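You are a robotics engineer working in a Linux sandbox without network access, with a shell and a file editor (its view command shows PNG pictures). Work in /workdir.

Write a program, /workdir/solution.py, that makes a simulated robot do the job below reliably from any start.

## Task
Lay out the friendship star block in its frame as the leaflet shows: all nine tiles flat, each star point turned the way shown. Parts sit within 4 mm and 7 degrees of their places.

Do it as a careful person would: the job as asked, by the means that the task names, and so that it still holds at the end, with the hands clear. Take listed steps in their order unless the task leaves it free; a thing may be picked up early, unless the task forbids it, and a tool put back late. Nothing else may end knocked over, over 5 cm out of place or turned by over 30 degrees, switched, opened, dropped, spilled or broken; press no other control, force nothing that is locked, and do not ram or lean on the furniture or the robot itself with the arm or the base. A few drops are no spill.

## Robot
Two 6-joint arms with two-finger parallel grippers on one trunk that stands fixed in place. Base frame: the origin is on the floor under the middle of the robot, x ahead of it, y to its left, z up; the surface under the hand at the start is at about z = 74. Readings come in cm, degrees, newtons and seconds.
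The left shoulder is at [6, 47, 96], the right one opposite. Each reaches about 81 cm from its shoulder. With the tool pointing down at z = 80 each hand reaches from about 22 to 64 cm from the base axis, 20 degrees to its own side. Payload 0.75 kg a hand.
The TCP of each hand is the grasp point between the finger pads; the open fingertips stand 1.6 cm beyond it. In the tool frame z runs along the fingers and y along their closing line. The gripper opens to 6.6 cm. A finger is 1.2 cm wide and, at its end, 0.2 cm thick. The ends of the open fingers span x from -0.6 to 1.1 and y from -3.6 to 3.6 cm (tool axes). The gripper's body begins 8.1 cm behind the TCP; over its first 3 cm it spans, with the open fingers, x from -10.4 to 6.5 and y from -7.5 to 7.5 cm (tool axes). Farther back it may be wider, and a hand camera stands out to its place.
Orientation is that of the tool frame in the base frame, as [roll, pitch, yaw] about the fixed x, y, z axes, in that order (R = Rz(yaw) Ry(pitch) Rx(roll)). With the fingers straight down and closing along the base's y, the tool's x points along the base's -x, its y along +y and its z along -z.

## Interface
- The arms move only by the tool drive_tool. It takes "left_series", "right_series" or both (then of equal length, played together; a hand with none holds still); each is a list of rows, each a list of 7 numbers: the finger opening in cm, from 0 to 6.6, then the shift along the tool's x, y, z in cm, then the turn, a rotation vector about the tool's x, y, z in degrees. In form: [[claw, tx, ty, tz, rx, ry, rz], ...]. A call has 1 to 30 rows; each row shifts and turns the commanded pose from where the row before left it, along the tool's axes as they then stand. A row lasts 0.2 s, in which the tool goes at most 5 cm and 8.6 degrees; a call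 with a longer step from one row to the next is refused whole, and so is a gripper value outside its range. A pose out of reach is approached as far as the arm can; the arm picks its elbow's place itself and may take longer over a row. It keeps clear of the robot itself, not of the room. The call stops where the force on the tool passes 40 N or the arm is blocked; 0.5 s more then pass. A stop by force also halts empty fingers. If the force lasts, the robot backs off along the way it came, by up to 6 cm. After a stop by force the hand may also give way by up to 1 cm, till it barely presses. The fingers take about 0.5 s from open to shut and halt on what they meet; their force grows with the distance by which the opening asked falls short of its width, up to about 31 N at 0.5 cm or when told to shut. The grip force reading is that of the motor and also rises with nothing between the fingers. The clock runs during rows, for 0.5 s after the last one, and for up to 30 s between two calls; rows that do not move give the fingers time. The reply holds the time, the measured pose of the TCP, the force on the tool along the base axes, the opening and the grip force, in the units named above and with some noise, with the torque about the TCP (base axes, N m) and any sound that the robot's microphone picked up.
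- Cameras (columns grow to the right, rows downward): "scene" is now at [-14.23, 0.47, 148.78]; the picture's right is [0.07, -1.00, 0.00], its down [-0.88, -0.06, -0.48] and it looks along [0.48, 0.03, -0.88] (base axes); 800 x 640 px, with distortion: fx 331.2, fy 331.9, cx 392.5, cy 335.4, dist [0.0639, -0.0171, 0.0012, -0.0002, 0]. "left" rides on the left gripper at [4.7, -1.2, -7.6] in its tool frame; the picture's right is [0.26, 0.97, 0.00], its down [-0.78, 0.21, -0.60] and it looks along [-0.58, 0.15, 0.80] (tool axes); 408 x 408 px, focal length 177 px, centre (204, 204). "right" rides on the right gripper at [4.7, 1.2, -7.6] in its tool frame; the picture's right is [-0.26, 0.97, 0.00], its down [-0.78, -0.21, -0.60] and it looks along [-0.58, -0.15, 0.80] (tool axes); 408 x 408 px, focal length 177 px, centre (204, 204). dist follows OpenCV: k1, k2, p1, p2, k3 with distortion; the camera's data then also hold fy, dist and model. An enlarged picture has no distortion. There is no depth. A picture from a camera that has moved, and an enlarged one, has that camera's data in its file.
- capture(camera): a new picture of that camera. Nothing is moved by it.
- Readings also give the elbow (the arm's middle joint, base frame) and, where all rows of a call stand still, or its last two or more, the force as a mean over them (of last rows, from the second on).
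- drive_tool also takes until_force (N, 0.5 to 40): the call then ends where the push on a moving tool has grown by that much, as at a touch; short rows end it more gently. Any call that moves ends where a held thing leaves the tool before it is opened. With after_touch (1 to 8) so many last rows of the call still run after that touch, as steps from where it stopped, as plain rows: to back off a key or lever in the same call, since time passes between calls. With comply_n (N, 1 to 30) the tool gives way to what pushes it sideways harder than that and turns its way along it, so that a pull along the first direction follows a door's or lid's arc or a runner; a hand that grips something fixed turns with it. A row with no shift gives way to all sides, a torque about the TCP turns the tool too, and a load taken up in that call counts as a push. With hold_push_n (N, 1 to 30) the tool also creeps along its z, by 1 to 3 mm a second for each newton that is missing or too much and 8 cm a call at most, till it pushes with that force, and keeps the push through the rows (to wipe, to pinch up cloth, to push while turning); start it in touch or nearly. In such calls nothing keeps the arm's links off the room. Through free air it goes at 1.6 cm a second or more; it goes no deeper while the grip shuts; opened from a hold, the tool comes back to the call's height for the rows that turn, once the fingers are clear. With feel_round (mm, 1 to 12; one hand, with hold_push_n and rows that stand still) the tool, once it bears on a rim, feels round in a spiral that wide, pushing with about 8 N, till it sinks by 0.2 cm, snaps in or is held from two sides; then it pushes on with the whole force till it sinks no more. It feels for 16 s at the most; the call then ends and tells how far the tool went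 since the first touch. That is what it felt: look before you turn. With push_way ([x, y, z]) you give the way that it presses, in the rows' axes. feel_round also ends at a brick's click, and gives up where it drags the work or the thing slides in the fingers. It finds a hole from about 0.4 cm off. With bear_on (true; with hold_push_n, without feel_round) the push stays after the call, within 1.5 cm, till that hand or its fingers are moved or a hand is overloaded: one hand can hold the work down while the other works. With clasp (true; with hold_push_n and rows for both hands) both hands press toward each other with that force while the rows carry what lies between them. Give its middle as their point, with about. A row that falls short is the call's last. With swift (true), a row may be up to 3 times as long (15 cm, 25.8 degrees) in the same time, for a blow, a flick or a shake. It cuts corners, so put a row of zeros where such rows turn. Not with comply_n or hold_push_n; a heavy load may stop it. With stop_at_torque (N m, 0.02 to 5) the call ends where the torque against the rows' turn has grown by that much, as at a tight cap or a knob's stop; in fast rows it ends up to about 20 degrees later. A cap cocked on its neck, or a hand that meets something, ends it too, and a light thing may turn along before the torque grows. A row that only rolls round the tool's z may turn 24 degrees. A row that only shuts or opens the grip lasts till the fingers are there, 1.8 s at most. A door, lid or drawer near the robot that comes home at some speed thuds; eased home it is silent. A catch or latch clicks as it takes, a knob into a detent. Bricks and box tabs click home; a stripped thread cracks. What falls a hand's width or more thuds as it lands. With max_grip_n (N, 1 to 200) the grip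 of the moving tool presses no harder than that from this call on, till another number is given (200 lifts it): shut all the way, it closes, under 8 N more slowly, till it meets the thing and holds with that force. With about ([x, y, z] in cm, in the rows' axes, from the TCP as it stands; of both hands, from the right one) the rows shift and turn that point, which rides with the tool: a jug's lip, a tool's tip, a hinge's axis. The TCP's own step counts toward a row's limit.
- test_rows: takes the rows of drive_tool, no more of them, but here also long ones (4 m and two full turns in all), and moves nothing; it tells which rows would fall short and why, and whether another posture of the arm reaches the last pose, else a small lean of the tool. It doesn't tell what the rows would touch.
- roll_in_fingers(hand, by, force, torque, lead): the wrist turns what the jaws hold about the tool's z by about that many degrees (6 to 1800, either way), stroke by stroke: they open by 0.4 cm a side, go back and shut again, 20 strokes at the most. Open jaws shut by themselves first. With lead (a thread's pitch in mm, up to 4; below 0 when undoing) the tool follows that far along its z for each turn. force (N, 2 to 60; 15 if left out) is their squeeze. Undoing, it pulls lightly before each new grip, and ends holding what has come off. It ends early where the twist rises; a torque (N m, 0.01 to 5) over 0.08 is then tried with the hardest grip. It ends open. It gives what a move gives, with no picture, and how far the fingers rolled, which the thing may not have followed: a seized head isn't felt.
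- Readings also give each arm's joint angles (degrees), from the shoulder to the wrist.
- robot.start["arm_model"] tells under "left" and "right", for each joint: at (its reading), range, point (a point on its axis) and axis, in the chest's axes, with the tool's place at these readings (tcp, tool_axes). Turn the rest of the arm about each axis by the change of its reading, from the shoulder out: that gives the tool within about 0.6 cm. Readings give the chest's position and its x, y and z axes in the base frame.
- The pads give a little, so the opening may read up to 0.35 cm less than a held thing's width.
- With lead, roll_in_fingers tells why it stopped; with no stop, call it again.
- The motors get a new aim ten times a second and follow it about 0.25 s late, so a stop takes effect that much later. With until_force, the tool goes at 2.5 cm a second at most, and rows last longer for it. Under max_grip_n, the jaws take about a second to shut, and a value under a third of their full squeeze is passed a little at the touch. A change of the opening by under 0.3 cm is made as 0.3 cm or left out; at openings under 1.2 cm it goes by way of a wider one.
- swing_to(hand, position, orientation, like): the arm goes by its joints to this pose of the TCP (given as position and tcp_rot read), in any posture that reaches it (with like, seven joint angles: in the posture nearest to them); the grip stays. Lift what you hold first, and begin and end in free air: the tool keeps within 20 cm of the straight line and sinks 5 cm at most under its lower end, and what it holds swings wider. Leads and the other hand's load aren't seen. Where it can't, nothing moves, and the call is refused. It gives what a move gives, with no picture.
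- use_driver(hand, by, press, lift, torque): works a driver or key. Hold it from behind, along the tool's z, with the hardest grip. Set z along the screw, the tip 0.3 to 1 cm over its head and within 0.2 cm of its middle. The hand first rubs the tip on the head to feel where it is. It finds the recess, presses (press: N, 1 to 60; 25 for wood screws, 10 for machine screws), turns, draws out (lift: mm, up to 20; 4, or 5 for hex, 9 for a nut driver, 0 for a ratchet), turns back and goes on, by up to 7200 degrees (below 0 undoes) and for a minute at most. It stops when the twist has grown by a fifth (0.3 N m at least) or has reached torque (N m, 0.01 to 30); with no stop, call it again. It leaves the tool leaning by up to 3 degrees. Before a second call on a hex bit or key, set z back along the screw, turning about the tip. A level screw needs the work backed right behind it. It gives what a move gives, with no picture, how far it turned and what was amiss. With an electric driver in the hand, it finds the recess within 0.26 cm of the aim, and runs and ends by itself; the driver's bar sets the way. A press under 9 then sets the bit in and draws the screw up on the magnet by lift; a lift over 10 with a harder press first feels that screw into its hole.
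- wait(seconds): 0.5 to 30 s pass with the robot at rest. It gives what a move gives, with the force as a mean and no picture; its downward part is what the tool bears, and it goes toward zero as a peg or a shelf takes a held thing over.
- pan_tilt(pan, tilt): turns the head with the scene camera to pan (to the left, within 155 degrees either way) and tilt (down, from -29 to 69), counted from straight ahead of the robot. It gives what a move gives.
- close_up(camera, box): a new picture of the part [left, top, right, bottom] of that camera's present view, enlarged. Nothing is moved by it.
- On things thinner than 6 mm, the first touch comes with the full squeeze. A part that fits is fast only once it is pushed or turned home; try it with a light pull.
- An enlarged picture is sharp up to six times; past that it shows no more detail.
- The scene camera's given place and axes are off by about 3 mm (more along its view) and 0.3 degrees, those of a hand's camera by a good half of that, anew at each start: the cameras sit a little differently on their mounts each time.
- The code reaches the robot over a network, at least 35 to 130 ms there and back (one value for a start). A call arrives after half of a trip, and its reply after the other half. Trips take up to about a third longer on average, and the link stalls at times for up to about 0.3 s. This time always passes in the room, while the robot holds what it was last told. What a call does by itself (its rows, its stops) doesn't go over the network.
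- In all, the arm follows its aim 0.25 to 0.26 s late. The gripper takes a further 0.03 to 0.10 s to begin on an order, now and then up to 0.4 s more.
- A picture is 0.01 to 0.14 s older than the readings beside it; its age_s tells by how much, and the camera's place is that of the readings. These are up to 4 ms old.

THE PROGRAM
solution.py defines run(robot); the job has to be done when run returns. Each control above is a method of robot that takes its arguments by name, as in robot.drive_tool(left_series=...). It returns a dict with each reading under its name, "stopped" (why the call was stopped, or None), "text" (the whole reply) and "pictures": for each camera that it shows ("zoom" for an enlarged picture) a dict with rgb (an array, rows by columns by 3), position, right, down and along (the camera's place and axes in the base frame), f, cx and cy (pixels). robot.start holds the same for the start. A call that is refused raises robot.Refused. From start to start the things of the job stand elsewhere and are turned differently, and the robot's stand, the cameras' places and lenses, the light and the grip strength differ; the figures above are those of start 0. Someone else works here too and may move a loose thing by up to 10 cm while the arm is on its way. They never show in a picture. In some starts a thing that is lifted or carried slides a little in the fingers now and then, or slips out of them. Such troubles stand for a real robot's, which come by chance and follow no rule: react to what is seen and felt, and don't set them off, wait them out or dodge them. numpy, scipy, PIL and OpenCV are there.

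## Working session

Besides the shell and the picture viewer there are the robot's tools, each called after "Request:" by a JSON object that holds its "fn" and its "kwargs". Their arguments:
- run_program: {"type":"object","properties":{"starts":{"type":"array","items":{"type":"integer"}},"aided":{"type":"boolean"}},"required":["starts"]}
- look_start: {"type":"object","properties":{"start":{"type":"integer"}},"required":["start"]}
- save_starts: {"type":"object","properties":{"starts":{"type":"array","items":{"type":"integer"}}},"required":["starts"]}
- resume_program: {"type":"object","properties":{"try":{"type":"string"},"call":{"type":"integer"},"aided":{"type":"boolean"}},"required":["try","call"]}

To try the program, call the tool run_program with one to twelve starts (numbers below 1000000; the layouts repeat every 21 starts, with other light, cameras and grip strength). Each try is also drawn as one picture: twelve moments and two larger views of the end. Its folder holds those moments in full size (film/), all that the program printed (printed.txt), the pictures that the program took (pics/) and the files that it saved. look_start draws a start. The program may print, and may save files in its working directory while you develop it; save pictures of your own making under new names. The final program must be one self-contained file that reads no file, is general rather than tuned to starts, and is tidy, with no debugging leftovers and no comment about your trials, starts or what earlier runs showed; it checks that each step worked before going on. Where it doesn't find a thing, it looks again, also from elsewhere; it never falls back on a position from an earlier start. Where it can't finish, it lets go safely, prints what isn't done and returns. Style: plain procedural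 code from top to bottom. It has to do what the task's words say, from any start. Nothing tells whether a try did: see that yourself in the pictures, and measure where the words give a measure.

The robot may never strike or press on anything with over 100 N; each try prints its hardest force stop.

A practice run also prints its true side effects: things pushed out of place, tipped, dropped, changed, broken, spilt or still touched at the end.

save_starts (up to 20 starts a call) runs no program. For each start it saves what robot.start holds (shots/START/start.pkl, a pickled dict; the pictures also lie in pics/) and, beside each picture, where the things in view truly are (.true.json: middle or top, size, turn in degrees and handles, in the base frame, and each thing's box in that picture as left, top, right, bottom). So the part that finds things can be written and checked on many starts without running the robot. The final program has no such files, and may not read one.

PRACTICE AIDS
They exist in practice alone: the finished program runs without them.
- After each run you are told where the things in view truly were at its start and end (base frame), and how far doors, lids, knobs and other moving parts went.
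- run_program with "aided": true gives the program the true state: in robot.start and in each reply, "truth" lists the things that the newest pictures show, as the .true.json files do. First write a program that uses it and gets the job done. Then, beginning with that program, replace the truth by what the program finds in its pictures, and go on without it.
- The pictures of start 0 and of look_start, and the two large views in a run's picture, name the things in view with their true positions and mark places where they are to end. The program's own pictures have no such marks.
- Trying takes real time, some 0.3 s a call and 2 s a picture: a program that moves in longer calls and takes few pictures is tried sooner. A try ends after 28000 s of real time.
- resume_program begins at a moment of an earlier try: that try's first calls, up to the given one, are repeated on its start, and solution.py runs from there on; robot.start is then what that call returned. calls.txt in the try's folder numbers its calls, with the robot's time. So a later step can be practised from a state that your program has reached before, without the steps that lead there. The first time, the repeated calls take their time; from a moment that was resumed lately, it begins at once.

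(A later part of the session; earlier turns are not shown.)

```bash
cd /workdir && cat build.sh && wc -l dev/p1_arm.py dev/x_head.py dev/p2_see.py dev/p3_job.py && cat dev/p1_arm.py
```

```text
cd /workdir && cat dev/p1_arm.py dev/x_head.py dev/p2_see.py dev/p3_job.py > solution.py && cp solution.py dev/lib.py && python -c "import solution" && python -m pyflakes solution.py 2>/dev/null | head
  255 dev/p1_arm.py
   54 dev/x_head.py
  251 dev/p2_see.py
  661 dev/p3_job.py
 1221 total
"""Lay out the friendship star block in its frame. Units are cm and degrees, in the robot's base frame."""
import cv2
import numpy as np
from scipy.linalg import block_diag
from scipy.ndimage import gaussian_filter1d, map_coordinates, maximum_filter1d
from scipy.sparse.csgraph import dijkstra
from scipy.spatial.distance import pdist

TABLE = 74.0                    # height of the table top
LEAFLET = 69                    # the leaflet shows behind this x
KINDS = 'centre', 'point', 'corner'
TILE, THICK = 5.08, 1.6         # side and thickness of a tile
FLOOR = 0.8                     # height of the frame's floor over the table
OUTER, INNER = 10.6, 7.78       # half the frame's outer and inner side
RIM = 1.6                       # height of the frame's rim over the table
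CHAMFER = .27                   # width of the rim's bevels
ROUND = .25                     # radius of a tile's rounded edges
TIP = 1.6                       # the fingertips stand this far beyond the TCP
OPEN = 6.6
JOINTS = [0, 1, 3, 4, 5, 6]     # the readings that belong to real joints
SAG = np.array([0, -1.2, -.5, 0, .05, -.1])         # a joint's command less its reading, from the arm's weight ...
DRAG = np.array([.28, .78, .5, .2, .15, .35])       # ... and from friction, along its motion
BIAS = np.array([.45, .6, .6, 2.5, 2.5, 2.5])       # how far a joint's reading may be from the truth
FADE = 8                        # the higher, the longer a learnt bias of the joints is kept
TRUST = dict(rim=.4, shaded=.15, lit=1, dark=1)     # the weight of an edge point, by kind of edge
PACKED = INNER - TILE / 2       # how far from the frame's middle a tile lies that touches the rim
REACH = 58                      # how far from its shoulder an arm works with the fingers straight down
CARRY = TABLE + 5.6             # height of a carried tile's top
DEPTH = .66                     # how far the fingertips go down the sides of a tile that is to be laid
FIRM = 1.1                      # ... and of one that is only moved
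FINGERS = np.array([[x, y, 0] for x in (-.7, .7) for y in (-3.7, -3, 3, 3.7)])      # where open fingers need room
# Grips as cost, lean of the tool, setback from the middle, skew and cant, each reaching farther than the last.
STYLES = [(0, 0, 0, 0, 0), (.6, 10, 0, 0, 0), (1.2, 20, .5, 0, 0), (1.8, 30, .8, 0, 0), (2.4, 36, 1, 4, 0),
          (3, 42, 1.2, 8, 0), (4, 44, 1.3, 12, 4), (5, 46, 1.5, 13, 7)]
YAWS = range(-45, 45, 5)        # how a tile may be turned, and how a stray one may lean
LEANS = [[x, y, 0] for x in range(-30, 31, 10) for y in range(-30, 31, 10) if np.hypot(x, y) < 33]
HEAD_ANGLES = [(0, 48), (-8, 44), (8, 52), (0, 40)]
LOOK_FROM = np.array([[0, 0, 0], [-2, 1.5, 2], [-2, -2, 4], [0, 0, 1.5]])           # shifts for a second look
STEPS, TROUBLES = 90, 12        # the program gives up after so many steps, or so many failed ones
UP = np.array([0, 0, 1.])
TRIALS = np.vstack([np.zeros(12), np.random.default_rng(0).normal(size=(5000, 12))])   # steps that a fit tries


class Trouble(Exception):
    """A step did not work: let go, look at the table again and plan anew."""


# ---------------------------------------------------------------- geometry

def turn(vector):
    return cv2.Rodrigues(np.radians(np.array(vector, float)))[0]


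def turn_vector(R):
    return np.degrees(cv2.Rodrigues(R)[0].ravel())


def spin(yaw):
    return turn([0, 0, yaw])


def yaw_of(R):
    return np.degrees(np.arctan2(R[1, 0] - R[0, 1], R[0, 0] + R[1, 1]))


def wrap(angle, period=360):
    return (angle + period / 2) % period - period / 2


def norm(v):
    return np.linalg.norm(v, axis=-1)


def tilt_of(R):
    return np.degrees(np.arccos(min(R[2, 2], 1)))


def at_height(p, z):
    return np.array([p[0], p[1], z])


def compose(a, b):
    """A pose is a position and a rotation matrix. This gives b, told in a's axes, in the base frame."""
    return a[0] + a[1] @ b[0], a[1] @ b[1]


def local(pose, points):
    return (points - pose[0]) @ pose[1]


def relative(a, b):
    return local(a, b[0]), a[1].T @ b[1]


def from_middle(pose, points):
    """How far points are from the middle of a square thing, along the farther of its two axes."""
    return abs(local(pose, points))[..., :2].max(-1)


# ---------------------------------------------------------------- the arms

def make_arm(start, hand):
    """The arm's model and state: q read joints, cmd commanded joints, bias true less read joints."""
    model = start['arm_model'][hand]
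    chest, axes = np.array(start['chest position']), np.array(start['chest axes']).T
    joint_axes = np.array(model['axis'], float)[JOINTS] @ axes.T
    points = np.array(model['point'])[JOINTS] @ axes.T + chest
    arm = dict(hand=hand, side=1 if hand == 'left' else -1, at=np.array(model['at'])[JOINTS], points=points,
               axes=joint_axes / norm(joint_axes)[:, None], shoulder=points[0, :2], tcp=axes @ model['tcp'] + chest,
               tool=turn(turn_vector(axes @ np.array(model['tool_axes']).T @ turn([90, 0, 0]))) @ turn([-90, 0, 0]),
               bias=np.zeros(6), cov=np.diag(BIAS) ** 2, cmd=None, trim=0, opening=OPEN, held=None)
    note(arm, start)
    arm.update(seen_at=arm['q'], calibrated=calibrate(arm, start['pictures'][hand]))
    return arm


def forward(arm, q):
    """Position, orientation and Jacobian (per degree) of the TCP."""
    R, t, axes, points = np.eye(3), np.zeros(3), [], []
    for axis, point, angle in zip(arm['axes'], arm['points'], q - arm['at']):
        axes.append(R @ axis)
        points.append(R @ point + t)
        R = R @ turn(axis * angle)
        t = points[-1] - R @ point
    p = R @ arm['tcp'] + t
    return p, R @ arm['tool'], np.vstack([np.radians(np.cross(axes, p - points)).T, np.transpose(axes)])


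def inverse(arm, p, R, q):
    for _ in range(40):
        p0, R0, J = forward(arm, q)
        error = np.r_[p - p0, turn_vector(R @ R0.T)]
        step = np.linalg.solve(J.T @ J + 1e-4 * np.eye(6), J.T @ error)
        q = q + step / max(1, abs(step).max() / 15)
        if abs(step).max() < 1e-3:
            break
    return q


def note(arm, reply):
    """Take over the readings; the position is read more finely than the joints, so it refines them."""
    q = np.array(reply[arm['hand'] + '_joint angles'])[JOINTS]
    p, _, J = forward(arm, q)
    J = J[:3]
    arm['q'] = q + np.linalg.solve(J.T @ J + .03 * np.eye(6), J.T @ (reply[arm['hand'] + '_position'] - p))
    arm['width'] = reply[arm['hand'] + '_grip_width']


def tool(arm):
    """Where the fingertips' middle truly is, and the tool's orientation."""
    p, R, _ = forward(arm, arm['q'] + arm['bias'])
    return p + TIP * R[:, 2], R


def bearing(arm, p):
    return np.degrees(np.arctan2(p[1] - arm['shoulder'][1], p[0] - arm['shoulder'][0]))


def reach(arm, p):
    return norm(np.asarray(p)[..., :2] - arm['shoulder'])


def down(yaw):
    """The tool pointing down; at yaw 0 it closes along y and its camera looks ahead."""
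    return spin(yaw) @ np.diag([-1., 1, -1])


def joints_for(arm, tip, R):
    """Joint readings, elbow up and wrist unflipped, at which the fingertips are truly at this pose."""
    heading = bearing(arm, tip)
    roll = wrap(heading - yaw_of(R @ down(0)))
    seed = np.array([-arm['side'] * heading, 40, 50, 0, 70, -arm['side'] * roll])
    return inverse(arm, tip - TIP * R[:, 2], R, seed) - arm['bias']


def drive(robot, arm, commands, opening):
    """Send joint commands as rows. After a stop the command is unknown, so it is set anew above the place."""
    rows, last = [], arm['cmd']
    p, R, _ = forward(arm, last)
    for command in commands:
        p1, R1, _ = forward(arm, command)
        parts = int(max(norm(p1 - p) / 4.5, norm(turn_vector(R.T @ R1)) / 8)) + 1
        for k in range(1, parts + 1):
            p1, R1, _ = forward(arm, last + (command - last) * k / parts)
            rows.append([float(v) for v in (opening, *R.T @ (p1 - p), *turn_vector(R.T @ R1))])
            p, R = p1, R1
        last = command
    arm['cmd'], arm['opening'] = last, opening
    for k in range(0, len(rows), 30):
        reply = robot.drive_tool(**{arm['hand'] + '_series': rows[k:k + 30]})
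        note(arm, reply)
        if reply['stopped']:
            opening = opening if arm['held'] is not None else min(arm['width'] + 1, OPEN)
            lift = tool(arm)[1].T @ UP * 1.5
            rows = [[float(opening), 0, 0, 0, 0, 0, 0]] * 3 + [[float(opening), *lift.tolist(), 0, 0, 0]] * 4
            note(arm, robot.drive_tool(**{arm['hand'] + '_series': rows}))
            arm['cmd'] = arm['q'] + SAG
            swing(robot, arm, *tool(arm))
            raise Trouble('a move was stopped: %s' % reply['stopped'])


def swing(robot, arm, tip, R):
    """Go through free air by the joints; this also makes the commanded pose known."""
    q = joints_for(arm, tip, R)
    p, R, _ = forward(arm, q)
    angles = np.degrees([np.arctan2(R[2, 1], R[2, 2]), -np.arcsin(R[2, 0]), np.arctan2(R[1, 0], R[0, 0])])
    note(arm, robot.swing_to(hand=arm['hand'], position=p.tolist(), orientation=angles.tolist(),
                             like=np.insert(q, 2, 0).tolist()))
    arm['cmd'] = q


def move(robot, arm, poses, step=4, opening=None):
    """Take the fingertips along straight lines through the poses, leading each joint by its sag and friction."""
    def load(tip):
        return np.array([1, .2 + reach(arm, tip) / 60, 1, 1, 1, 1])

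    q, tip0, commands = arm['q'], tool(arm)[0], []
    lead = np.clip(((arm['cmd'] - q) / load(tip0) - SAG) / DRAG, -1, 1)
    for tip, R in poses:
        tip = tip + arm['trim'] * UP
        q0, q1 = q, joints_for(arm, tip, R)
        parts = int(max(norm(tip - tip0) / step, abs(q1[5] - q0[5] - q1[0] + q0[0]) / 7)) + 1
        for k in np.arange(1, parts + 1) / parts:
            guess = q0 + (q1 - q0) * k + arm['bias']
            Rk = forward(arm, guess)[1]
            qk = inverse(arm, tip0 + (tip - tip0) * k - TIP * Rk[:, 2], Rk, guess) - arm['bias']
            lead = np.clip(lead + (qk - q) / .15, -1, 1)
            commands.append(qk + load(tip0 + (tip - tip0) * k) * (SAG + DRAG * lead))
            q = qk
        tip0 = tip
    q0 = arm['q']
    drive(robot, arm, commands, arm['opening'] if opening is None else opening)
    LOG.append(('move', arm['hand'], q0, q, lead, arm['cmd'], arm['q'], step))  # DEV


def sink(robot, arm, by):
    """Go a little farther down, with all joints led as they are."""
    arm['trim'] -= by
    drive(robot, arm, [arm['cmd'] - by * np.linalg.inv(forward(arm, arm['q'])[2])[:, 2]], arm['opening'])


def grip(robot, arm, opening):
    drive(robot, arm, [arm['cmd']] * 3, opening)


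def park(robot, arm):
    """Put the hand beside the table, out of the scene camera's and the other arm's way, and set its command anew."""
    tip, R = tool(arm)
    home = np.array([30, 55 * arm['side'], TABLE + 24])
    if arm['cmd'] is not None:
        if norm(tip - home) < 5:
            return
        inward = arm['shoulder'] + (tip[:2] - arm['shoulder']) * min(1, 52 / reach(arm, tip))
        move(robot, arm, [(at_height(inward, max(tip[2], TABLE + 12)), R), (home, down(0))], opening=OPEN)
    swing(robot, arm, home, down(0))
```

```bash
cd /workdir && cat dev/p2_see.py
```

```text
# ---------------------------------------------------------------- pictures

def make_view(picture):
    """A picture with its camera, which has six unknowns, and with maps that fall at the edges of things."""
    red, green, blue = cv2.split(cv2.GaussianBlur(picture['rgb'].astype(np.float32), (0, 0), .7) + 10)
    left, _, right = np.linalg.svd(np.array([picture['right'], picture['down'], picture['along']]).T)
    c, R = np.array(picture['position'], float), left @ right
    return dict(f=picture['f'], middle=np.array([picture['cx'], picture['cy']]) - .5, seen=np.ones_like(red),
                camera=lambda x: (c + R @ x[:3], R), cov=np.diag([.1, .1, 1.2, 1, 1, 1]) ** 2,
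                rgb=picture['rgb'],  # DEV
                level=green, green=np.log(green / red), wood=[red / np.sqrt(green * blue)], dark=[-blue], rim=[-blue],
                lit=[green + np.maximum(green - red, 0) / 2], shaded=[green, -.7 * green, green - red])


def project(view, camera, points):
    d = (points - camera[0]) @ camera[1]
    return view['middle'] + view['f'] * d[..., :2] / np.maximum(d[..., 2:], 1e-3)


def sample(image, pixels, outside='nearest'):
    return map_coordinates(image, [pixels[..., 1], pixels[..., 0]], order=1, mode=outside)


def moved(pose, x):
    return pose[0] + x[:3], turn(x[3:6]) @ pose[1]


def square(half, z):
    """The four sides of a level square, anticlockwise, as pairs of end points; half and z may differ by side."""
    return np.array([np.array([[h, -.85 * h, height], [h, .85 * h, height]]) @ spin(90 * k).T
                     for k, (h, height) in enumerate(np.broadcast(half, z * np.ones(4)))])


def top_edges(eye):
    """The middle of the rounded border of a tile's top; a tile's origin is the middle of its top."""
    return square(TILE / 2 - .3 * ROUND, -.3 * ROUND)


def tile_edges(eye):
    """A tile's edges from near by: round its top, and along the foot of the sides that show."""
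    slant = np.arctan2(TILE / 2 - np.array([eye[0], eye[1], -eye[0], -eye[1]]), eye[2])
    top = np.where(slant > 0, slant, .6)
    foot = square(TILE / 2 - ROUND * (1 - np.cos(slant)), ROUND * (1 + np.sin(slant)) - THICK)
    return np.vstack([square(TILE / 2 - ROUND * (1 - np.cos(top)), ROUND * (np.sin(top) - 1)), foot[slant < -.16]])


def rim_edges(eye):
    """The outer, then the inner outline of the frame's chamfered rim; the frame's origin is on the table."""
    across = np.array([[eye[0]], [eye[1]], [-eye[0]], [-eye[1]]])
    outer = np.array([[OUTER, 0], [OUTER, RIM - CHAMFER], [OUTER - CHAMFER, RIM]])
    inner = np.array([[INNER, FLOOR], [INNER, RIM - CHAMFER], [INNER + CHAMFER, RIM]])
    outer = outer[np.argmax((outer[:, 0] - across) / (eye[2] - outer[:, 1]), 1)]
    inner = inner[np.argmin((inner[:, 0] - across) / (eye[2] - inner[:, 1]), 1)]
    return np.vstack([square(*outer.T), square(*inner.T)[:, ::-1]])


def finger_edges(width, back):
    """The outline of the two fingers in the tool frame, from their tips to so far back."""
    tips, slopes = np.array([[.82, .19, 1.45], [.075, -.124, 1.45]]), np.array([[.154, .639, -1], [-.359, .096, -1]])
    outer, inner = np.stack([tips + .3 * slopes, tips + back * slopes], 1) + [0, width / 2, 0]
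    return np.array([outer[::-1], inner, outer * [1, -1, 1], inner[::-1] * [1, -1, 1]])


def find_squares(view, feature, middle, extent, half, yaws, count=1, lean=np.eye(3)):
    """The best matching squares of a plane that stand out in a map, as (score, pose), by their four edges."""
    cell = .12 if half < 5 else .3
    xs, ys = (np.arange(-e - 1.5 * half, e + 1.5 * half, cell) for e in extent)
    grid = np.stack(np.broadcast_arrays(xs[:, None], ys, 0), -1) @ lean.T + middle
    pixels = project(view, view['camera'](np.zeros(6)), grid)
    gx, gy = np.gradient(cv2.GaussianBlur(np.log(sample(view[feature][0], pixels)), (0, 0), 1.2))
    seen = cv2.erode(sample(view['seen'], pixels, 'constant'), np.ones((3, 3)))
    size = int(1.5 * half / cell)
    kx, ky = np.mgrid[-size:size + 1, -size:size + 1] * cell
    best, best_yaw = np.zeros_like(gx), np.zeros_like(gx)
    for yaw in yaws:
        score = 0
        for k in range(4):
            nx, ny = (float(v) for v in spin(yaw + 90 * k)[:2, 0])
            edge = np.tanh(np.maximum(-gx * nx - gy * ny - abs(gx * ny - gy * nx), 0) / .02)
            line = np.maximum(1 - abs(kx * nx + ky * ny - half) / cell, 0) * (abs(kx * ny - ky * nx) < .85 * half)
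            score += cv2.filter2D(edge * seen + .3 * (1 - seen), -1, line / line.sum() / 4)
        best_yaw[score > best] = yaw
        best = np.maximum(best, score)
    best *= (abs(xs[:, None]) <= extent[0]) & (abs(ys) <= extent[1])
    found = []
    while len(found) < count and best.max() > .25:
        i = np.unravel_index(best.argmax(), best.shape)
        found.append((best[i], (grid[i], lean @ spin(best_yaw[i]))))
        best[norm(grid - grid[i]) < 1.3 * half] = 0
    return found


def scan_edges(view, feature, edges, eye, x, radius):
    """How steeply a map falls across a model's edges, within a radius of where they are expected.

    Returns the offsets in pixels, the fall and the visibility by edge point and offset, how x shifts the points,
    and the number of edges."""
    camera = eye(x)
    starts, ends = edges(camera[0]).transpose(1, 0, 2)
    count = int(np.clip(3 * norm(ends - starts).max(), 18, 50))
    points = np.linspace(starts, ends, count, axis=1).reshape(-1, 3)
    pixels = project(view, camera, points)
    along = project(view, camera, points + .001 * np.repeat(ends - starts, count, 0)) - pixels
    along /= norm(along)[:, None] + 1e-12
    across = along[:, ::-1] * [-1, 1]
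    offsets = np.arange(-radius - 1, radius + 1.1, .5)
    scan = pixels[:, None] + offsets[:, None] * across[:, None]
    profiles = np.mean([[sample(m, scan + k * along[:, None]) for m in view[feature]] for k in (-1.5, 0, 1.5)], 0)
    seen = sample(view['seen'], scan, 'constant') > .99
    level = sample(view['level'], scan)[:, abs(offsets) < 4].mean(1, keepdims=True)
    fall = np.max(-np.gradient(profiles, .5, axis=2), 0) * seen / level
    if feature == 'rim':
        inside, outside = (sample(view['wood'][0], scan + k * across[:, None]) for k in (-4, 3))
        fall *= np.clip(np.log(inside / outside) / .1 - .3, 0, 1)
    J = np.array([((project(view, eye(x + d), points) - pixels) * across).sum(1) for d in 1e-3 * np.eye(12)]).T * 1e3
    view['dbg'] = 0, 0, pixels  # DEV
    return offsets, fall, seen, J * seen.any(1)[:, None], len(starts)


def fit(view, feature, edges, pose, spread, slide=np.zeros(3)):
    """Fit a thing's pose (within its spread and along a slide) and the camera's six unknowns to a picture's edges.

    Returns the pose, the camera's unknowns, their covariance and the share of each edge that was matched."""
    def eye(x):
        (c, Rc), (p, R) = view['camera'](x[6:]), moved(pose, x)
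        return R.T @ (c - p), R.T @ Rc

    cov = block_diag(np.diag(spread) ** 2, view['cov'])
    cov[:3, :3] += np.outer(slide, slide)
    prior, root = np.linalg.inv(cov), np.linalg.cholesky(cov)
    x = np.zeros(12)
    for scale, radius, blur in (1.3, 45, 5), (.4, 20, 2), (.13, 8, 1):
        offsets, fall, _, J, _ = scan_edges(view, feature, edges, eye, x, radius)
        response = gaussian_filter1d(maximum_filter1d(np.tanh(np.maximum(fall, 0) / .05), 2 * blur + 1), blur)
        steps = scale * TRIALS @ root.T
        columns = np.clip((steps @ J.T - offsets[0]) * 2 + .5, 0, len(offsets) - 1).astype(int)
        score = response[np.arange(len(J)), columns].mean(1) - .002 * ((x + steps) @ prior * (x + steps)).sum(1)
        x = x + steps[score.argmax()]
    for radius in 5, 3, 2, 2:
        offsets, fall, seen, J, sides = scan_edges(view, feature, edges, eye, x, radius)
        peak = (fall[:, 1:-1] >= np.maximum(fall[:, :-2], fall[:, 2:])) & seen[:, :-2] & seen[:, 2:]
        i = np.argmax(fall[:, 1:-1] * peak * np.exp(-(offsets[1:-1] / radius) ** 2), 1) + 1
        a, b, c = (fall[np.arange(len(i)), i + k] for k in (-1, 0, 1))
        hits = offsets[i] + .25 * np.clip((a - c) / np.minimum(a - 2 * b + c, -1e-9), -2, 2)
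        good = peak[np.arange(len(i)), i - 1] & (b > .012)
        x0 = x
        for _ in range(5):
            miss = J @ (x - x0) - hits
            weight = TRUST[feature] * good * np.tanh(b / .04) / (1 + (miss / (.4 * radius)) ** 2) ** 2
            information = prior + J.T @ (J * weight[:, None])
            x = x - np.linalg.solve(information, J.T @ (weight * miss) + prior @ x)
    matched = (good & (abs(miss) < 1)).reshape(sides, -1).sum(1)
    shares = matched / np.maximum(seen[:, len(offsets) // 2].reshape(sides, -1).sum(1), len(J) / sides / 3)
    view['matched'] = matched  # DEV
    view['miss'] = [np.median(m[g]) if g.any() else np.nan for m, g in zip(miss.reshape(sides, -1), good.reshape(sides, -1))]  # DEV
    return moved(pose, x), x[6:], np.linalg.inv(information)[6:, 6:], shares


def green_sides(view, pose):
    """Which of the four triangles of a tile's top, one at each side, are green."""
    patch = np.array([[x, x * y, 0] for x in np.linspace(1, 2, 7) for y in np.linspace(-.55, .55, 9)])
    points = np.array([patch @ spin(90 * k).T for k in range(4)]) @ pose[1].T + pose[0]
    return np.median(sample(view['green'], project(view, view['camera'](np.zeros(6)), points)), 1) > .2


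def name_tile(view, pose):
    """A tile's kind and pose; a star point's pose is turned so that its green corner lies at +x, +y."""
    green = green_sides(view, pose)
    for k in range(4):
        if np.roll(green, -k).tolist() == [True, True, False, False]:
            return dict(kind='point', pose=(pose[0], pose[1] @ spin(90 * k)))
    return dict(kind={0: 'corner', 4: 'centre'}.get(green.sum()), pose=pose)


def zoom(robot, job, points):
    """An enlarged view of the scene camera that holds the points; its place is shifted to agree with the hands."""
    scene = job['scene']
    pixels = project(scene, scene['camera'](np.zeros(6)), np.array(points, float))
    size = np.array(scene['seen'].shape[::-1])
    half = size * min(max(np.ptp(pixels, axis=0) / size), 1) / 2
    middle = np.clip((pixels.max(0) + pixels.min(0)) / 2, half, size - half)
    box = np.r_[middle - half, middle + half].round().astype(int).tolist()
    picture = robot.close_up(camera='scene', box=box)['pictures']['zoom']
    LOG.append(('zoom', picture))  # DEV
    return make_view(dict(picture, position=picture['position'] + job['shift']))


def star_twist(view):
    """+1 if the points of the leaflet's star lean anticlockwise, -1 if clockwise, None if no star is seen."""
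    mask = cv2.morphologyEx((view['green'] > .15).astype(np.uint8), cv2.MORPH_CLOSE, np.ones((3, 3)))
    count, labels, stats, _ = cv2.connectedComponentsWithStats(mask)
    scores = {1: 0, -1: 0}
    for label in np.flatnonzero(stats[1:, cv2.CC_STAT_AREA] > 300) + 1:
        points = np.argwhere(labels == label)
        points = points - points.mean(0)
        x, y = .553 * np.linalg.solve(np.linalg.cholesky(np.cov(points.T)), points.T)
        area = len(points) * .553 ** 2 / np.sqrt(np.linalg.det(np.cov(points.T)))
        for twist in scores:
            for angle in np.radians(np.arange(0, 90, 2)):
                z = (x + 1j * twist * y) * np.exp(1j * angle)
                z = np.abs(z) * np.exp(1j * wrap(np.angle(z), np.pi / 2))
                both = area * np.mean((z.imag < .5) & (z.imag > z.real - 1))
                scores[twist] = max(scores[twist], both / (area + 3 - both))
    twist = max(scores, key=scores.get)
    print('star', scores)  # DEV
    return twist if scores[twist] > max(.75, scores[-twist] + .04) else None


def hide(view, camera, points):
    """Mark the part of a picture that a convex body covers."""
    hull = cv2.convexHull(project(view, camera, points.reshape(-1, 3)).round().astype(np.int32))
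    cv2.fillConvexPoly(view['seen'], hull, 0)
    cv2.polylines(view['seen'], [hull], True, 0, 7)


def hide_tile(view, camera, pose, half):
    corners = np.array([[x, y, z] for x in (-half, half) for y in (-half, half) for z in (0, -THICK)])
    hide(view, camera, corners @ pose[1].T + pose[0])


def calibrate(arm, picture):
    """Find from the fingers' outline how the hand camera truly sits on its mount. Tells whether that worked."""
    view = make_view(picture)
    (c, Rc), (p, R, _) = view['camera'](np.zeros(6)), forward(arm, arm['q'])
    arm['mount'] = R.T @ (c - p), R.T @ Rc
    view['camera'] = lambda x: arm['mount']
    pose, _, _, shares = fit(view, 'dark', lambda eye: finger_edges(arm['width'], 3), (np.zeros(3), np.eye(3)),
                             [.25, .2, .35, .2, .2, .2])
    if shares.min() > .6:
        arm['mount'] = arm['mount'][0] - pose[0], arm['mount'][1]
    print('calibrated', arm['hand'], arm['mount'][0], shares, np.array(view['miss']), arm['width'])  # DEV
    return shares.min() > .6


def hand_view(arm, picture):
    """A hand camera's picture without the fingers; the camera's unknowns are changes of the joints' bias."""
    def camera(x):
        p, R, _ = forward(arm, arm['q'] + arm['bias'] + x)
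        return p + R @ arm['mount'][0], R @ arm['mount'][1]

    if not arm['calibrated'] and arm['opening'] == OPEN:
        arm['calibrated'] = calibrate(arm, picture)
    cov = arm['cov'] + np.diag([.1, .1, .1, .15, .15, .15] + .004 * abs(arm['q'] - arm['seen_at'])) ** 2
    fading = cov @ np.linalg.inv(cov + FADE * np.diag(BIAS) ** 2)
    arm.update(bias=arm['bias'] - fading @ arm['bias'], cov=cov - fading @ cov, seen_at=arm['q'])
    view = dict(make_view(picture), camera=camera, cov=arm['cov'])
    for finger in finger_edges(arm['width'], 6.5).reshape(2, 4, 3):
        hide(view, arm['mount'], np.vstack([finger, finger + [0, 0, .3]]))
    return view
```

```bash
cd /workdir && sed -n 1,420p dev/p3_job.py
```

```text
# ---------------------------------------------------------------- finding things

def aim_head(robot, attempt):
    pan, tilt = HEAD_ANGLES[attempt % len(HEAD_ANGLES)]
    robot.pan_tilt(pan=pan, tilt=tilt)
    return make_view(robot.capture(camera='scene')['pictures']['scene'])


def read_leaflet(robot, job):
    for attempt in range(len(HEAD_ANGLES)):
        job['scene'] = aim_head(robot, attempt)
        twist = star_twist(zoom(robot, job, [[72, 32, TABLE], [72, -42, TABLE], [90, 0, TABLE + 24]]))
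        if twist:
            return twist
    raise Trouble('the star on the leaflet is not seen')


def find_frame(view, middle, extent, yaws):
    """The frame's pose in a scene view, or None. Its known size also corrects the view's camera."""
    for _, (p, R) in find_squares(view, 'wood', at_height(middle, TABLE + 1), extent, OUTER, yaws):
        pose, x, _, shares = fit(view, 'rim', lambda eye: rim_edges(eye)[:4], (at_height(p, TABLE), R),
                                 [.4, .4, .01, .01, .01, 1.5])
        if shares.mean() > .5:
            camera = view['camera'](x)
            view['camera'] = lambda x: camera
            return pose


def sighted(tile, z):
    """Where a tile's top is on the scene camera's line of sight, if it lies at this height."""
    ray = tile['pose'][0] - tile['eye']
    return tile['eye'] + ray * (z - tile['eye'][2]) / ray[2]


def make_tile(view, frame, pose, score):
    """A tile from a scene view: kind, pose, and whether it rests on the table, on the frame's floor or askew."""
    (p, R), camera = pose, view['camera'](np.zeros(6))
    light = np.median(sample(view['lit'][0], project(view, camera, square(1.5, 0) @ R.T + p)))
    tile = dict(name_tile(view, pose), rest='askew', eye=camera[0], score=score, light=light)
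    on_table, on_floor = sighted(tile, TABLE + THICK), sighted(tile, TABLE + FLOOR + THICK)
    level = spin(yaw_of(tile['pose'][1]))
    if tilt_of(R) < 5 and from_middle(frame, on_table) > OUTER + 2:
        tile.update(rest='table', pose=(on_table, level))
    elif tilt_of(R) < 3.3 and from_middle(frame, on_floor) < PACKED + .25:
        tile.update(rest='floor', pose=(on_floor, level))
    tile['dbg'] = score, np.ones(4), tilt_of(R), turn_vector(R @ spin(-yaw_of(R))), p[2]  # DEV
    return tile


def find_tiles(view, frame, middle, extent):
    """The tiles in a scene view, without the faint squares that are printed on the leaflet."""
    tiles, eye = [], view['camera'](np.zeros(6))[0]
    for score, pose in find_squares(view, 'lit', middle, extent, TILE / 2 - .1, YAWS, 11):
        if score > (.55 if pose[0][0] < LEAFLET else .85):
            pose, _, _, shares = fit(view, 'lit', top_edges, pose, [.25, .25, .01, 7, 7, 3], .02 * (pose[0] - eye))
            if shares.mean() > .6:
                tiles.append(make_tile(view, frame, pose, score))
    return tiles


def full_set(tiles):
    return [[t['kind'] for t in tiles].count(kind) for kind in KINDS] == [1, 4, 4]


def same(tile, other):
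    p, R = other['pose']
    return (tile['kind'] == other['kind'] and norm(sighted(tile, p[2]) - p) < .9
            and abs(wrap(yaw_of(R.T @ tile['pose'][1]), 90)) < 9)


def find_stray(robot, job, place, known):
    """Look closely round a place for the tile that the known ones lack, and give it in a list if it is there.

    It may lean steeply, or lie on the others."""
    def new(tiles):
        return sorted((t for t in tiles if full_set(known + [t]) and not any(same(t, other) for other in known)),
                      key=lambda t: -t['score'])

    view = zoom(robot, job, square(13, 0).reshape(-1, 3) + place)
    eye, rough, fitted = view['camera'](np.zeros(6))[0], [], []
    for lean in LEANS:
        squares = find_squares(view, 'lit', at_height(place, TABLE + 3), (7, 7), TILE / 2 - .1, YAWS, 3, turn(lean))
        rough += [dict(name_tile(view, pose), eye=eye, score=score) for score, pose in squares]
    for tile in new(rough)[:10]:
        slide = .01 * (tile['pose'][0] - eye)
        pose, _, _, shares = fit(view, 'shaded', tile_edges, tile['pose'], [.2, .2, .01, 4, 4, 3], slide)
        fitted.append(make_tile(view, job['frame'], pose, (tile['score'] + shares.sum() / max(len(shares), 5)) / 2))
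    print('stray', place, [(t['kind'], '%.2f' % t['score'], t['pose'][0]) for t in new(fitted)[:2]])  # DEV
    return [t for t in new(fitted) if t['score'] > .66][:1]


def settle(job, tile):
    """Slide a tile along its line of sight till it rests on what lies under it."""
    underside = np.mgrid[-2:3, -2:3, -1:0].reshape(3, -1).T * [1.1, 1.1, THICK] @ tile['pose'][1].T
    for z in TABLE + THICK + np.arange(0, 3, .05):
        points = underside + sighted(tile, z)
        if (points[:, 2] > ground(job, points, tile, -.3) - .05).all():
            break
    if tile['rest'] == 'askew' or z > tile['pose'][0][2] + .5:
        tile.update(rest='askew', pose=(sighted(tile, z), tile['pose'][1]))
    print('settled', tile['kind'], tile['rest'], tile['pose'][0], turn_vector(tile['pose'][1] @ spin(-yaw_of(tile['pose'][1]))), '%.1f' % wrap(yaw_of(tile['pose'][1]), 90), 'score %.2f' % tile['score'])  # DEV


def survey(robot, job):
    """Find the frame and the tiles with the scene camera, from other head angles too if any is missing.

    Where the tile last carried has come to lie on others and hides them, those are taken as they lay before."""
    for attempt in range(len(HEAD_ANGLES)):
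        if attempt:
            job['scene'] = aim_head(robot, attempt)
        wide = zoom(robot, job, [[x, y, TABLE] for x in (22, 80) for y in (-60, 60)])
        rough = find_frame(wide, (50, 0), (24, 36), job['yaw'] + np.arange(-45, 45, 3))
        if rough is None:
            continue
        near = zoom(robot, job, square(17, 0).reshape(-1, 3) + rough[0])
        frame = find_frame(near, rough[0], (1, 1), [yaw_of(rough[1])])
        if frame is None:
            continue
        outside = find_tiles(wide, frame, np.array([50, 0, TABLE + THICK]), (28, 58))
        inside = find_tiles(near, frame, frame[0] + (FLOOR + THICK) * UP, (13, 13))
        light = max([t['light'] for t in outside + inside], default=0)
        inside = [t for t in inside if t['light'] > .72 * light and from_middle(frame, t['pose'][0]) < OUTER + 2]
        outside = [t for t in outside if from_middle(frame, t['pose'][0]) > OUTER
                   and all(norm(sighted(u, t['pose'][0][2]) - t['pose'][0]) > 3 for u in inside)]
        tiles, known = sorted(inside + outside, key=lambda t: -t['score'])[:9], job['untouched']
        job.update(frame=frame, yaw=yaw_of(frame[1]), tiles=tiles)
        dev_survey(robot, job)  # DEV
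        if full_set(tiles) and pdist([t['pose'][0][:2] for t in tiles]).min() > TILE - .3:
            for tile in [t for t in tiles if t['rest'] == 'askew']:
                tile.update(*find_stray(robot, job, tile['pose'][0], [t for t in tiles if t is not tile]))
                settle(job, tile)
            return
        if attempt and known:
            changed = [t for t in tiles if not any(same(t, other) for other in known)]
            hidden = sorted(known, key=lambda other: max([t['score'] for t in tiles if same(t, other)], default=0))
            strays = [t for other in changed[:2] + hidden[:2] for t in find_stray(robot, job, other['pose'][0], known)]
            if strays:
                job['tiles'] = known + [max(strays, key=lambda t: t['score'])]
                return settle(job, job['tiles'][-1])
    raise Trouble('the frame and nine tiles are not all seen')


def look(robot, arm):
    picture = robot.capture(camera=arm['hand'])['pictures'][arm['hand']]
    LOG.append(('look', dict(arm), picture))  # DEV
    return hand_view(arm, picture)


def see(arm, view, thing, ways=min):
    """Correct a thing's pose, and the arm's bias with it, from a hand camera's view. Tells whether it was there.

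    The frame has to show edges that run both ways, or with ways=max at least one way."""
    LOG.append(('see', dict(thing)))  # DEV
    if thing['kind'] == 'frame':
        for tile in thing['tiles']:
            hide_tile(view, view['camera'](np.zeros(6)), tile['pose'], 2.9)
        pose, x, cov, shares = fit(view, 'rim', rim_edges, thing['pose'], [.8, .8, .01, .01, .01, 1.2])
        there = ways(shares[0::2].max(), shares[1::2].max()) > .65
    else:
        spread = [.9, .9, .4, 5, 5, 4] if thing['rest'] == 'askew' else [.9, .9, .01, .01, .01, 1.5]
        pose, x, cov, shares = fit(view, 'shaded', tile_edges, thing['pose'], spread)
        there = shares[:4].mean() > .65 and np.sort(shares[:4])[1] > .55
    print('   see', thing['kind'], there, shares, pose[0] - thing['pose'][0], '%.1f' % yaw_of(pose[1] @ thing['pose'][1].T), 'bias', arm['bias'] + x)  # DEV
    if there:
        thing['pose'], arm['bias'], arm['cov'] = pose, arm['bias'] + x, cov
    return there


def see_held(arm, view):
    """Correct the pose of the tile in the fingers, where it may have slid, and mask it in the view."""
    camera = arm['mount'][0] - TIP * UP, arm['mount'][1]
    pose, _, _, shares = fit(dict(view, camera=lambda x: camera), 'shaded', tile_edges, arm['held'],
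                             [.3, .05, .2, .3, 1, .3])
    print('   held', shares, pose[0], pose[0] - arm['held'][0], turn_vector(pose[1] @ arm['held'][1].T), arm['width'])  # DEV
    there = np.sort(shares)[-3:].mean() > .75
    if there:
        arm['held'] = pose
    hide_tile(view, camera, arm['held'], 2.55)
    return there


def frame_of(job):
    return dict(kind='frame', pose=job['frame'], tiles=job['tiles'])


# ---------------------------------------------------------------- choosing grips and places

def ground(job, points, without=None, margin=.3):
    """The height of whatever lies under each point."""
    away = from_middle(job['frame'], points)
    z = TABLE + np.select([away < INNER - margin, away < OUTER + margin], [FLOOR, RIM])
    for tile in job['tiles']:
        if tile is not without:
            p, R = tile['pose']
            top = p[2] - (points - p)[:, :2] @ R[:2, 2] / R[2, 2]
            z = np.where(from_middle(tile['pose'], np.c_[points[:, :2], top]) < TILE / 2 + margin, np.maximum(z, top), z)
    return z


def reachable(arm, pose):
    q = joints_for(arm, *pose)
    p, R, _ = forward(arm, q + arm['bias'])
    return bool(norm(p + TIP * R[:, 2] - pose[0]) < .05 and q[1] < 69 and q[4] > 16 and abs(q[5]) < 165)


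def grips(arm, job, thing, handles, depth, styles):
    """Possible grips as (cost, pose of the fingertips on the thing), the best first.

    A handle is a pose on the thing's top across whose y the fingers can close."""
    found = []
    for handle in handles:
        place = compose(thing['pose'], handle)
        under = ground(job, FINGERS @ place[1].T + place[0], thing)
        room = ((FINGERS @ place[1].T + place[0])[:, 2] - under).min() - .1
        off = wrap(bearing(arm, place[0]) - yaw_of(place[1]))
        for cost, lean, back, skew, cant in styles:
            deep = min(room, 1.25 if lean else depth)
            if deep < .35 or lean and abs(off) > 60 or back and thing['kind'] != 'frame' and handle[0].any():
                continue
            R = spin(np.clip(off, -skew, skew)) @ turn([cant * np.sign(off), 0, 0]) @ turn([0, -lean, 0]) @ down(0)
            rise = np.sin(np.radians(lean)) + 3.4 * np.sin(np.radians(cant))
            pose = compose(handle, (np.array([.25 - back, 0, rise - deep]), R))
            if reachable(arm, compose(thing['pose'], pose)):
                cramped = 10 * max(depth - room, 0) + .3 * (room < 1)
                found.append((cost + cramped + abs(off) / 200 + norm(handle[0][:2]) / 4, pose))
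                break
    return sorted(found, key=lambda grip: grip[0])


def tile_handles():
    return [(spin(90 * k) @ [x, 0, 0], spin(90 * k)) for k in range(4) for x in (0, -1.2, 1.2)]


def rim_handles():
    return [(spin(90 * k) @ [x, (OUTER + INNER) / 2, RIM], spin(90 * k + flip))
            for k in range(4) for x in (-6, -3, 0, 3, 6) for flip in (0, 180)]


def gap_to_frames(frames, points):
    """The distance of each point from the nearest of these frames."""
    return np.min([norm(np.maximum(abs(local(f, points))[..., :2] - OUTER, 0)) for f in frames], 0)


def free_spot(job, tile, arms, frames):
    """The nearest roomy place on the table that these arms reach from straight above, or None."""
    spots = np.mgrid[27:62, -56:57, 0:1].reshape(3, -1).T + (TABLE + THICK) * UP
    room = gap_to_frames(frames, spots) - 4.6
    for other in job['tiles']:
        if other is not tile:
            room = np.minimum(room, norm((spots - other['pose'][0])[:, :2]) - 7.8)
    for arm in arms:
        room = np.where((reach(arm, spots) < REACH - 1.5) & (reach(arm, spots) > 28), room, -1)
    cost = np.where(room > 0, norm(spots - tile['pose'][0]) - 8 * np.minimum(room, 2.5), np.inf)
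    return spots[cost.argmin()] if room.max() > 0 else None


def route(job, arm, goal):
    """Poses on a short way to a goal that takes the held tile round the other tiles rather than over them."""
    points = np.mgrid[29:64:3, -48:49:3].reshape(2, -1).T
    points = np.vstack([tool(arm)[0][:2], goal[0][:2], points[reach(arm, points) < REACH - 2]])
    ways = points - points[:, None]
    cost = norm(ways) + 3
    for tile in job['untouched']:
        offset = tile['pose'][0][:2] - points[:, None]
        along = np.clip((offset * ways).sum(-1) / (norm(ways) ** 2 + 1e-9), 0, 1)
        cost += 4 * np.maximum(6.5 - norm(offset - along[..., None] * ways), 0) ** 2
    onward = dijkstra(cost, indices=1, return_predecessors=True)[1]
    poses, k = [], onward[0]
    while k != 1:
        pose = at_height(points[k], CARRY), spin(bearing(arm, points[k]) - bearing(arm, goal[0])) @ goal[1]
        poses += [pose] * reachable(arm, holding(arm, pose))
        k = onward[k]
    print('   route', points[0], [p[:2] for p, _ in poses], points[1])  # DEV
    return poses + [goal]


def workable(arm, frame, slack):
    """Whether the arm reaches all places in the frame, and the place where tiles change hands is clear of it."""
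    corners = (PACKED * np.array([[1, 1, 0], [1, -1, 0], [-1, 1, 0], [-1, -1, 0]])) @ frame[1].T + frame[0]
    handover = np.array([28, -4 * arm['side'], TABLE])
    return (reach(arm, corners).max() < REACH - 1.5 + slack and gap_to_frames([frame], handover) > 6.5 - slack
            and frame[0][0] > 36 - 2 * slack)


def frame_path(job, arm):
    """Poses along a short way for the frame to a workable place, and the tiles that are in this way."""
    p, R = job['frame']
    yaw = yaw_of(R)
    best = np.inf, None, None
    for x in range(36, 56):
        for y in range(8, 28):
            goal = np.array([x, y * arm['side'], TABLE])
            if workable(arm, (goal, spin(np.clip(yaw, -15, 15))), 0):
                path = [(p + (goal - p) * k, spin(yaw + (np.clip(yaw, -15, 15) - yaw) * k)) for k in np.linspace(0, 1, 7)]
                blocking = [t for t in job['tiles'] if t['rest'] == 'table' and gap_to_frames(path[1:], t['pose'][0]) < 4]
                cost = norm(goal - p) + 2 * len(blocking)
                if cost < best[0]:
                    best = cost, path, blocking
    return best[1:]


# ---------------------------------------------------------------- handling

def raised(pose, by):
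    return pose[0] + by * UP, pose[1]


def lower(robot, arm, pose, sideways, upright):
    """Come down to a pose, with halts that show how the arm sags there; after a miss, come down anew."""
    aim = pose[0]
    for attempt in range(4):
        trim = arm['trim']
        move(robot, arm, [(aim + 1.8 * UP, pose[1])], 1.5 if attempt else .8)
        if not attempt:
            trim = arm['trim'] = trim - .7 * np.clip(tool(arm)[0][2] - aim[2] - 1.8, -.4, .4)
        move(robot, arm, [(aim + .15 * UP, pose[1])], .8)
        miss = tool(arm)[0] - pose[0]
        print('   lower', attempt, miss, 'trim %.2f' % arm['trim'])  # DEV
        for _ in range(3):
            if upright / 2 < miss[2] < .7 and norm(miss[:2]) < sideways + .1:
                sink(robot, arm, .8 * miss[2])
                miss = tool(arm)[0] - pose[0]
                print('      sank', miss)  # DEV
        if norm(miss[:2]) < sideways + attempt / 15 and abs(miss[2]) < upright + attempt / 20:
            return
        if attempt and miss[2] > .7:
            break
        aim = aim - np.clip(.4 * miss, -.3, .3) * [1, 1, 0]
        arm['trim'] = trim - .6 * np.clip(miss[2], -.3, .3)
    arm['trim'] = 0
    raise Trouble('the hand does not come down where it should')


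def doubt(job, thing):
    """The hand camera misses a thing: start anew, unless the scene camera has now shown it twice at this place."""
    if norm(thing['pose'][0] - job['missed']) > .7:
        job['missed'] = thing['pose'][0]
        raise Trouble('the %s is not where it was seen' % thing['kind'])


def approach(robot, job, arm, thing, hold, height, opening):
    """Bring the fingertips over a pose on a thing and look at the thing, from other places too if it isn't seen."""
    seen, before = False, thing['pose'][0]
    for shift in LOOK_FROM:
        p, R = raised(compose(thing['pose'], hold), height)
        move(robot, arm, [(p + (0 if seen else spin(bearing(arm, p)) @ shift), R)], opening=opening)
        seen = see(arm, look(robot, arm), thing) or seen
        (p, R), (tip, now) = compose(thing['pose'], hold), tool(arm)
        if seen and norm((p - tip)[:2]) < 1.2 and norm(turn_vector(now.T @ R)) < 3:
            break
    if not seen:
        doubt(job, thing)
    job['shift'] = job['shift'] + np.clip(.5 * (thing['pose'][0] - before), -.6, .6) * [1, 1, 0]
    return p, R


def take(robot, job, arm, thing, hold, width, upright):
    """Come down on a thing and shut the fingers."""
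    pose = approach(robot, job, arm, thing, hold, 4.5, OPEN)
    move(robot, arm, [raised(pose, 3.2)], 1)
    lower(robot, arm, pose, .4, upright)
    grip(robot, arm, 0)
    print('   grip', arm['width'], tool(arm)[0] - pose[0])  # DEV
    if abs(arm['width'] - width) > .35:
        raise Trouble('the fingers missed the %s' % thing['kind'])


def pick(robot, job, arm, tile, hold, upright):
    """Take a tile and lift it; it squares itself up between the fingers."""
    job['untouched'] = [t for t in job['tiles'] if t is not tile]
    take(robot, job, arm, tile, hold, TILE - .1, upright)
    p, R = relative(tool(arm), tile['pose'])
    across = R[:, abs(R[1]).argmax()]
    arm['taken_at'] = tile['pose'][0]
    arm['held'] = p * [1, 0, 1], turn(np.degrees(np.cross(across, [0, np.sign(across[1]), 0]))) @ R
    carry(robot, arm, [(at_height(tile['pose'][0], CARRY), compose(tool(arm), arm['held'])[1])], 1.5)


def holding(arm, pose):
    """The pose of the fingertips that gives the held tile this pose."""
    return compose(pose, relative(arm['held'], (np.zeros(3), np.eye(3))))


def carry(robot, arm, poses, step=3):
    move(robot, arm, [holding(arm, pose) for pose in poses], step)
    if abs(arm['width'] - TILE) > .45:
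        raise Trouble('the tile has left the fingers')


def release(robot, arm, opening):
    grip(robot, arm, opening)
    arm['held'] = None
    tip, R = tool(arm)
    move(robot, arm, [(at_height(tip, max(tip[2], CARRY) + 1), R)], 1.5)


def set_down(robot, job, arm, spot):
    """Put the held tile flat on a spot, turned no more than the arm needs."""
    tip, R = tool(arm)
    now = compose((tip, R), arm['held'])
    yaw = yaw_of(now[1]) + bearing(arm, spot) - bearing(arm, tip)
    for extra in sorted(range(-180, 180, 15), key=abs):
        pose = spot, spin(yaw + extra)
        if reachable(arm, holding(arm, pose)) and reachable(arm, holding(arm, raised(pose, 3))):
            break
    else:
        raise Trouble('the free spot is out of reach')
    carry(robot, arm, [(at_height(now[0], CARRY), now[1])] + route(job, arm, (at_height(spot, CARRY), pose[1])))
    carry(robot, arm, [raised(pose, -.1)], .8)
    release(robot, arm, OPEN)


def shift_tile(robot, job, wanted, frames, spot=None):
    """Move a tile to a spot, or else to a free one clear of these frames. If it is hemmed in, move a neighbour."""
    for tile in sorted(job['tiles'], key=lambda t: norm(t['pose'][0] - wanted['pose'][0])):
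        p, R = tile['pose']
        covered = ground(job, square(2.2, 0).reshape(-1, 3) @ R.T + p, tile, 0).max() > p[2] + 1
        if tile is not wanted and (covered or norm(p - wanted['pose'][0]) > 9):
```

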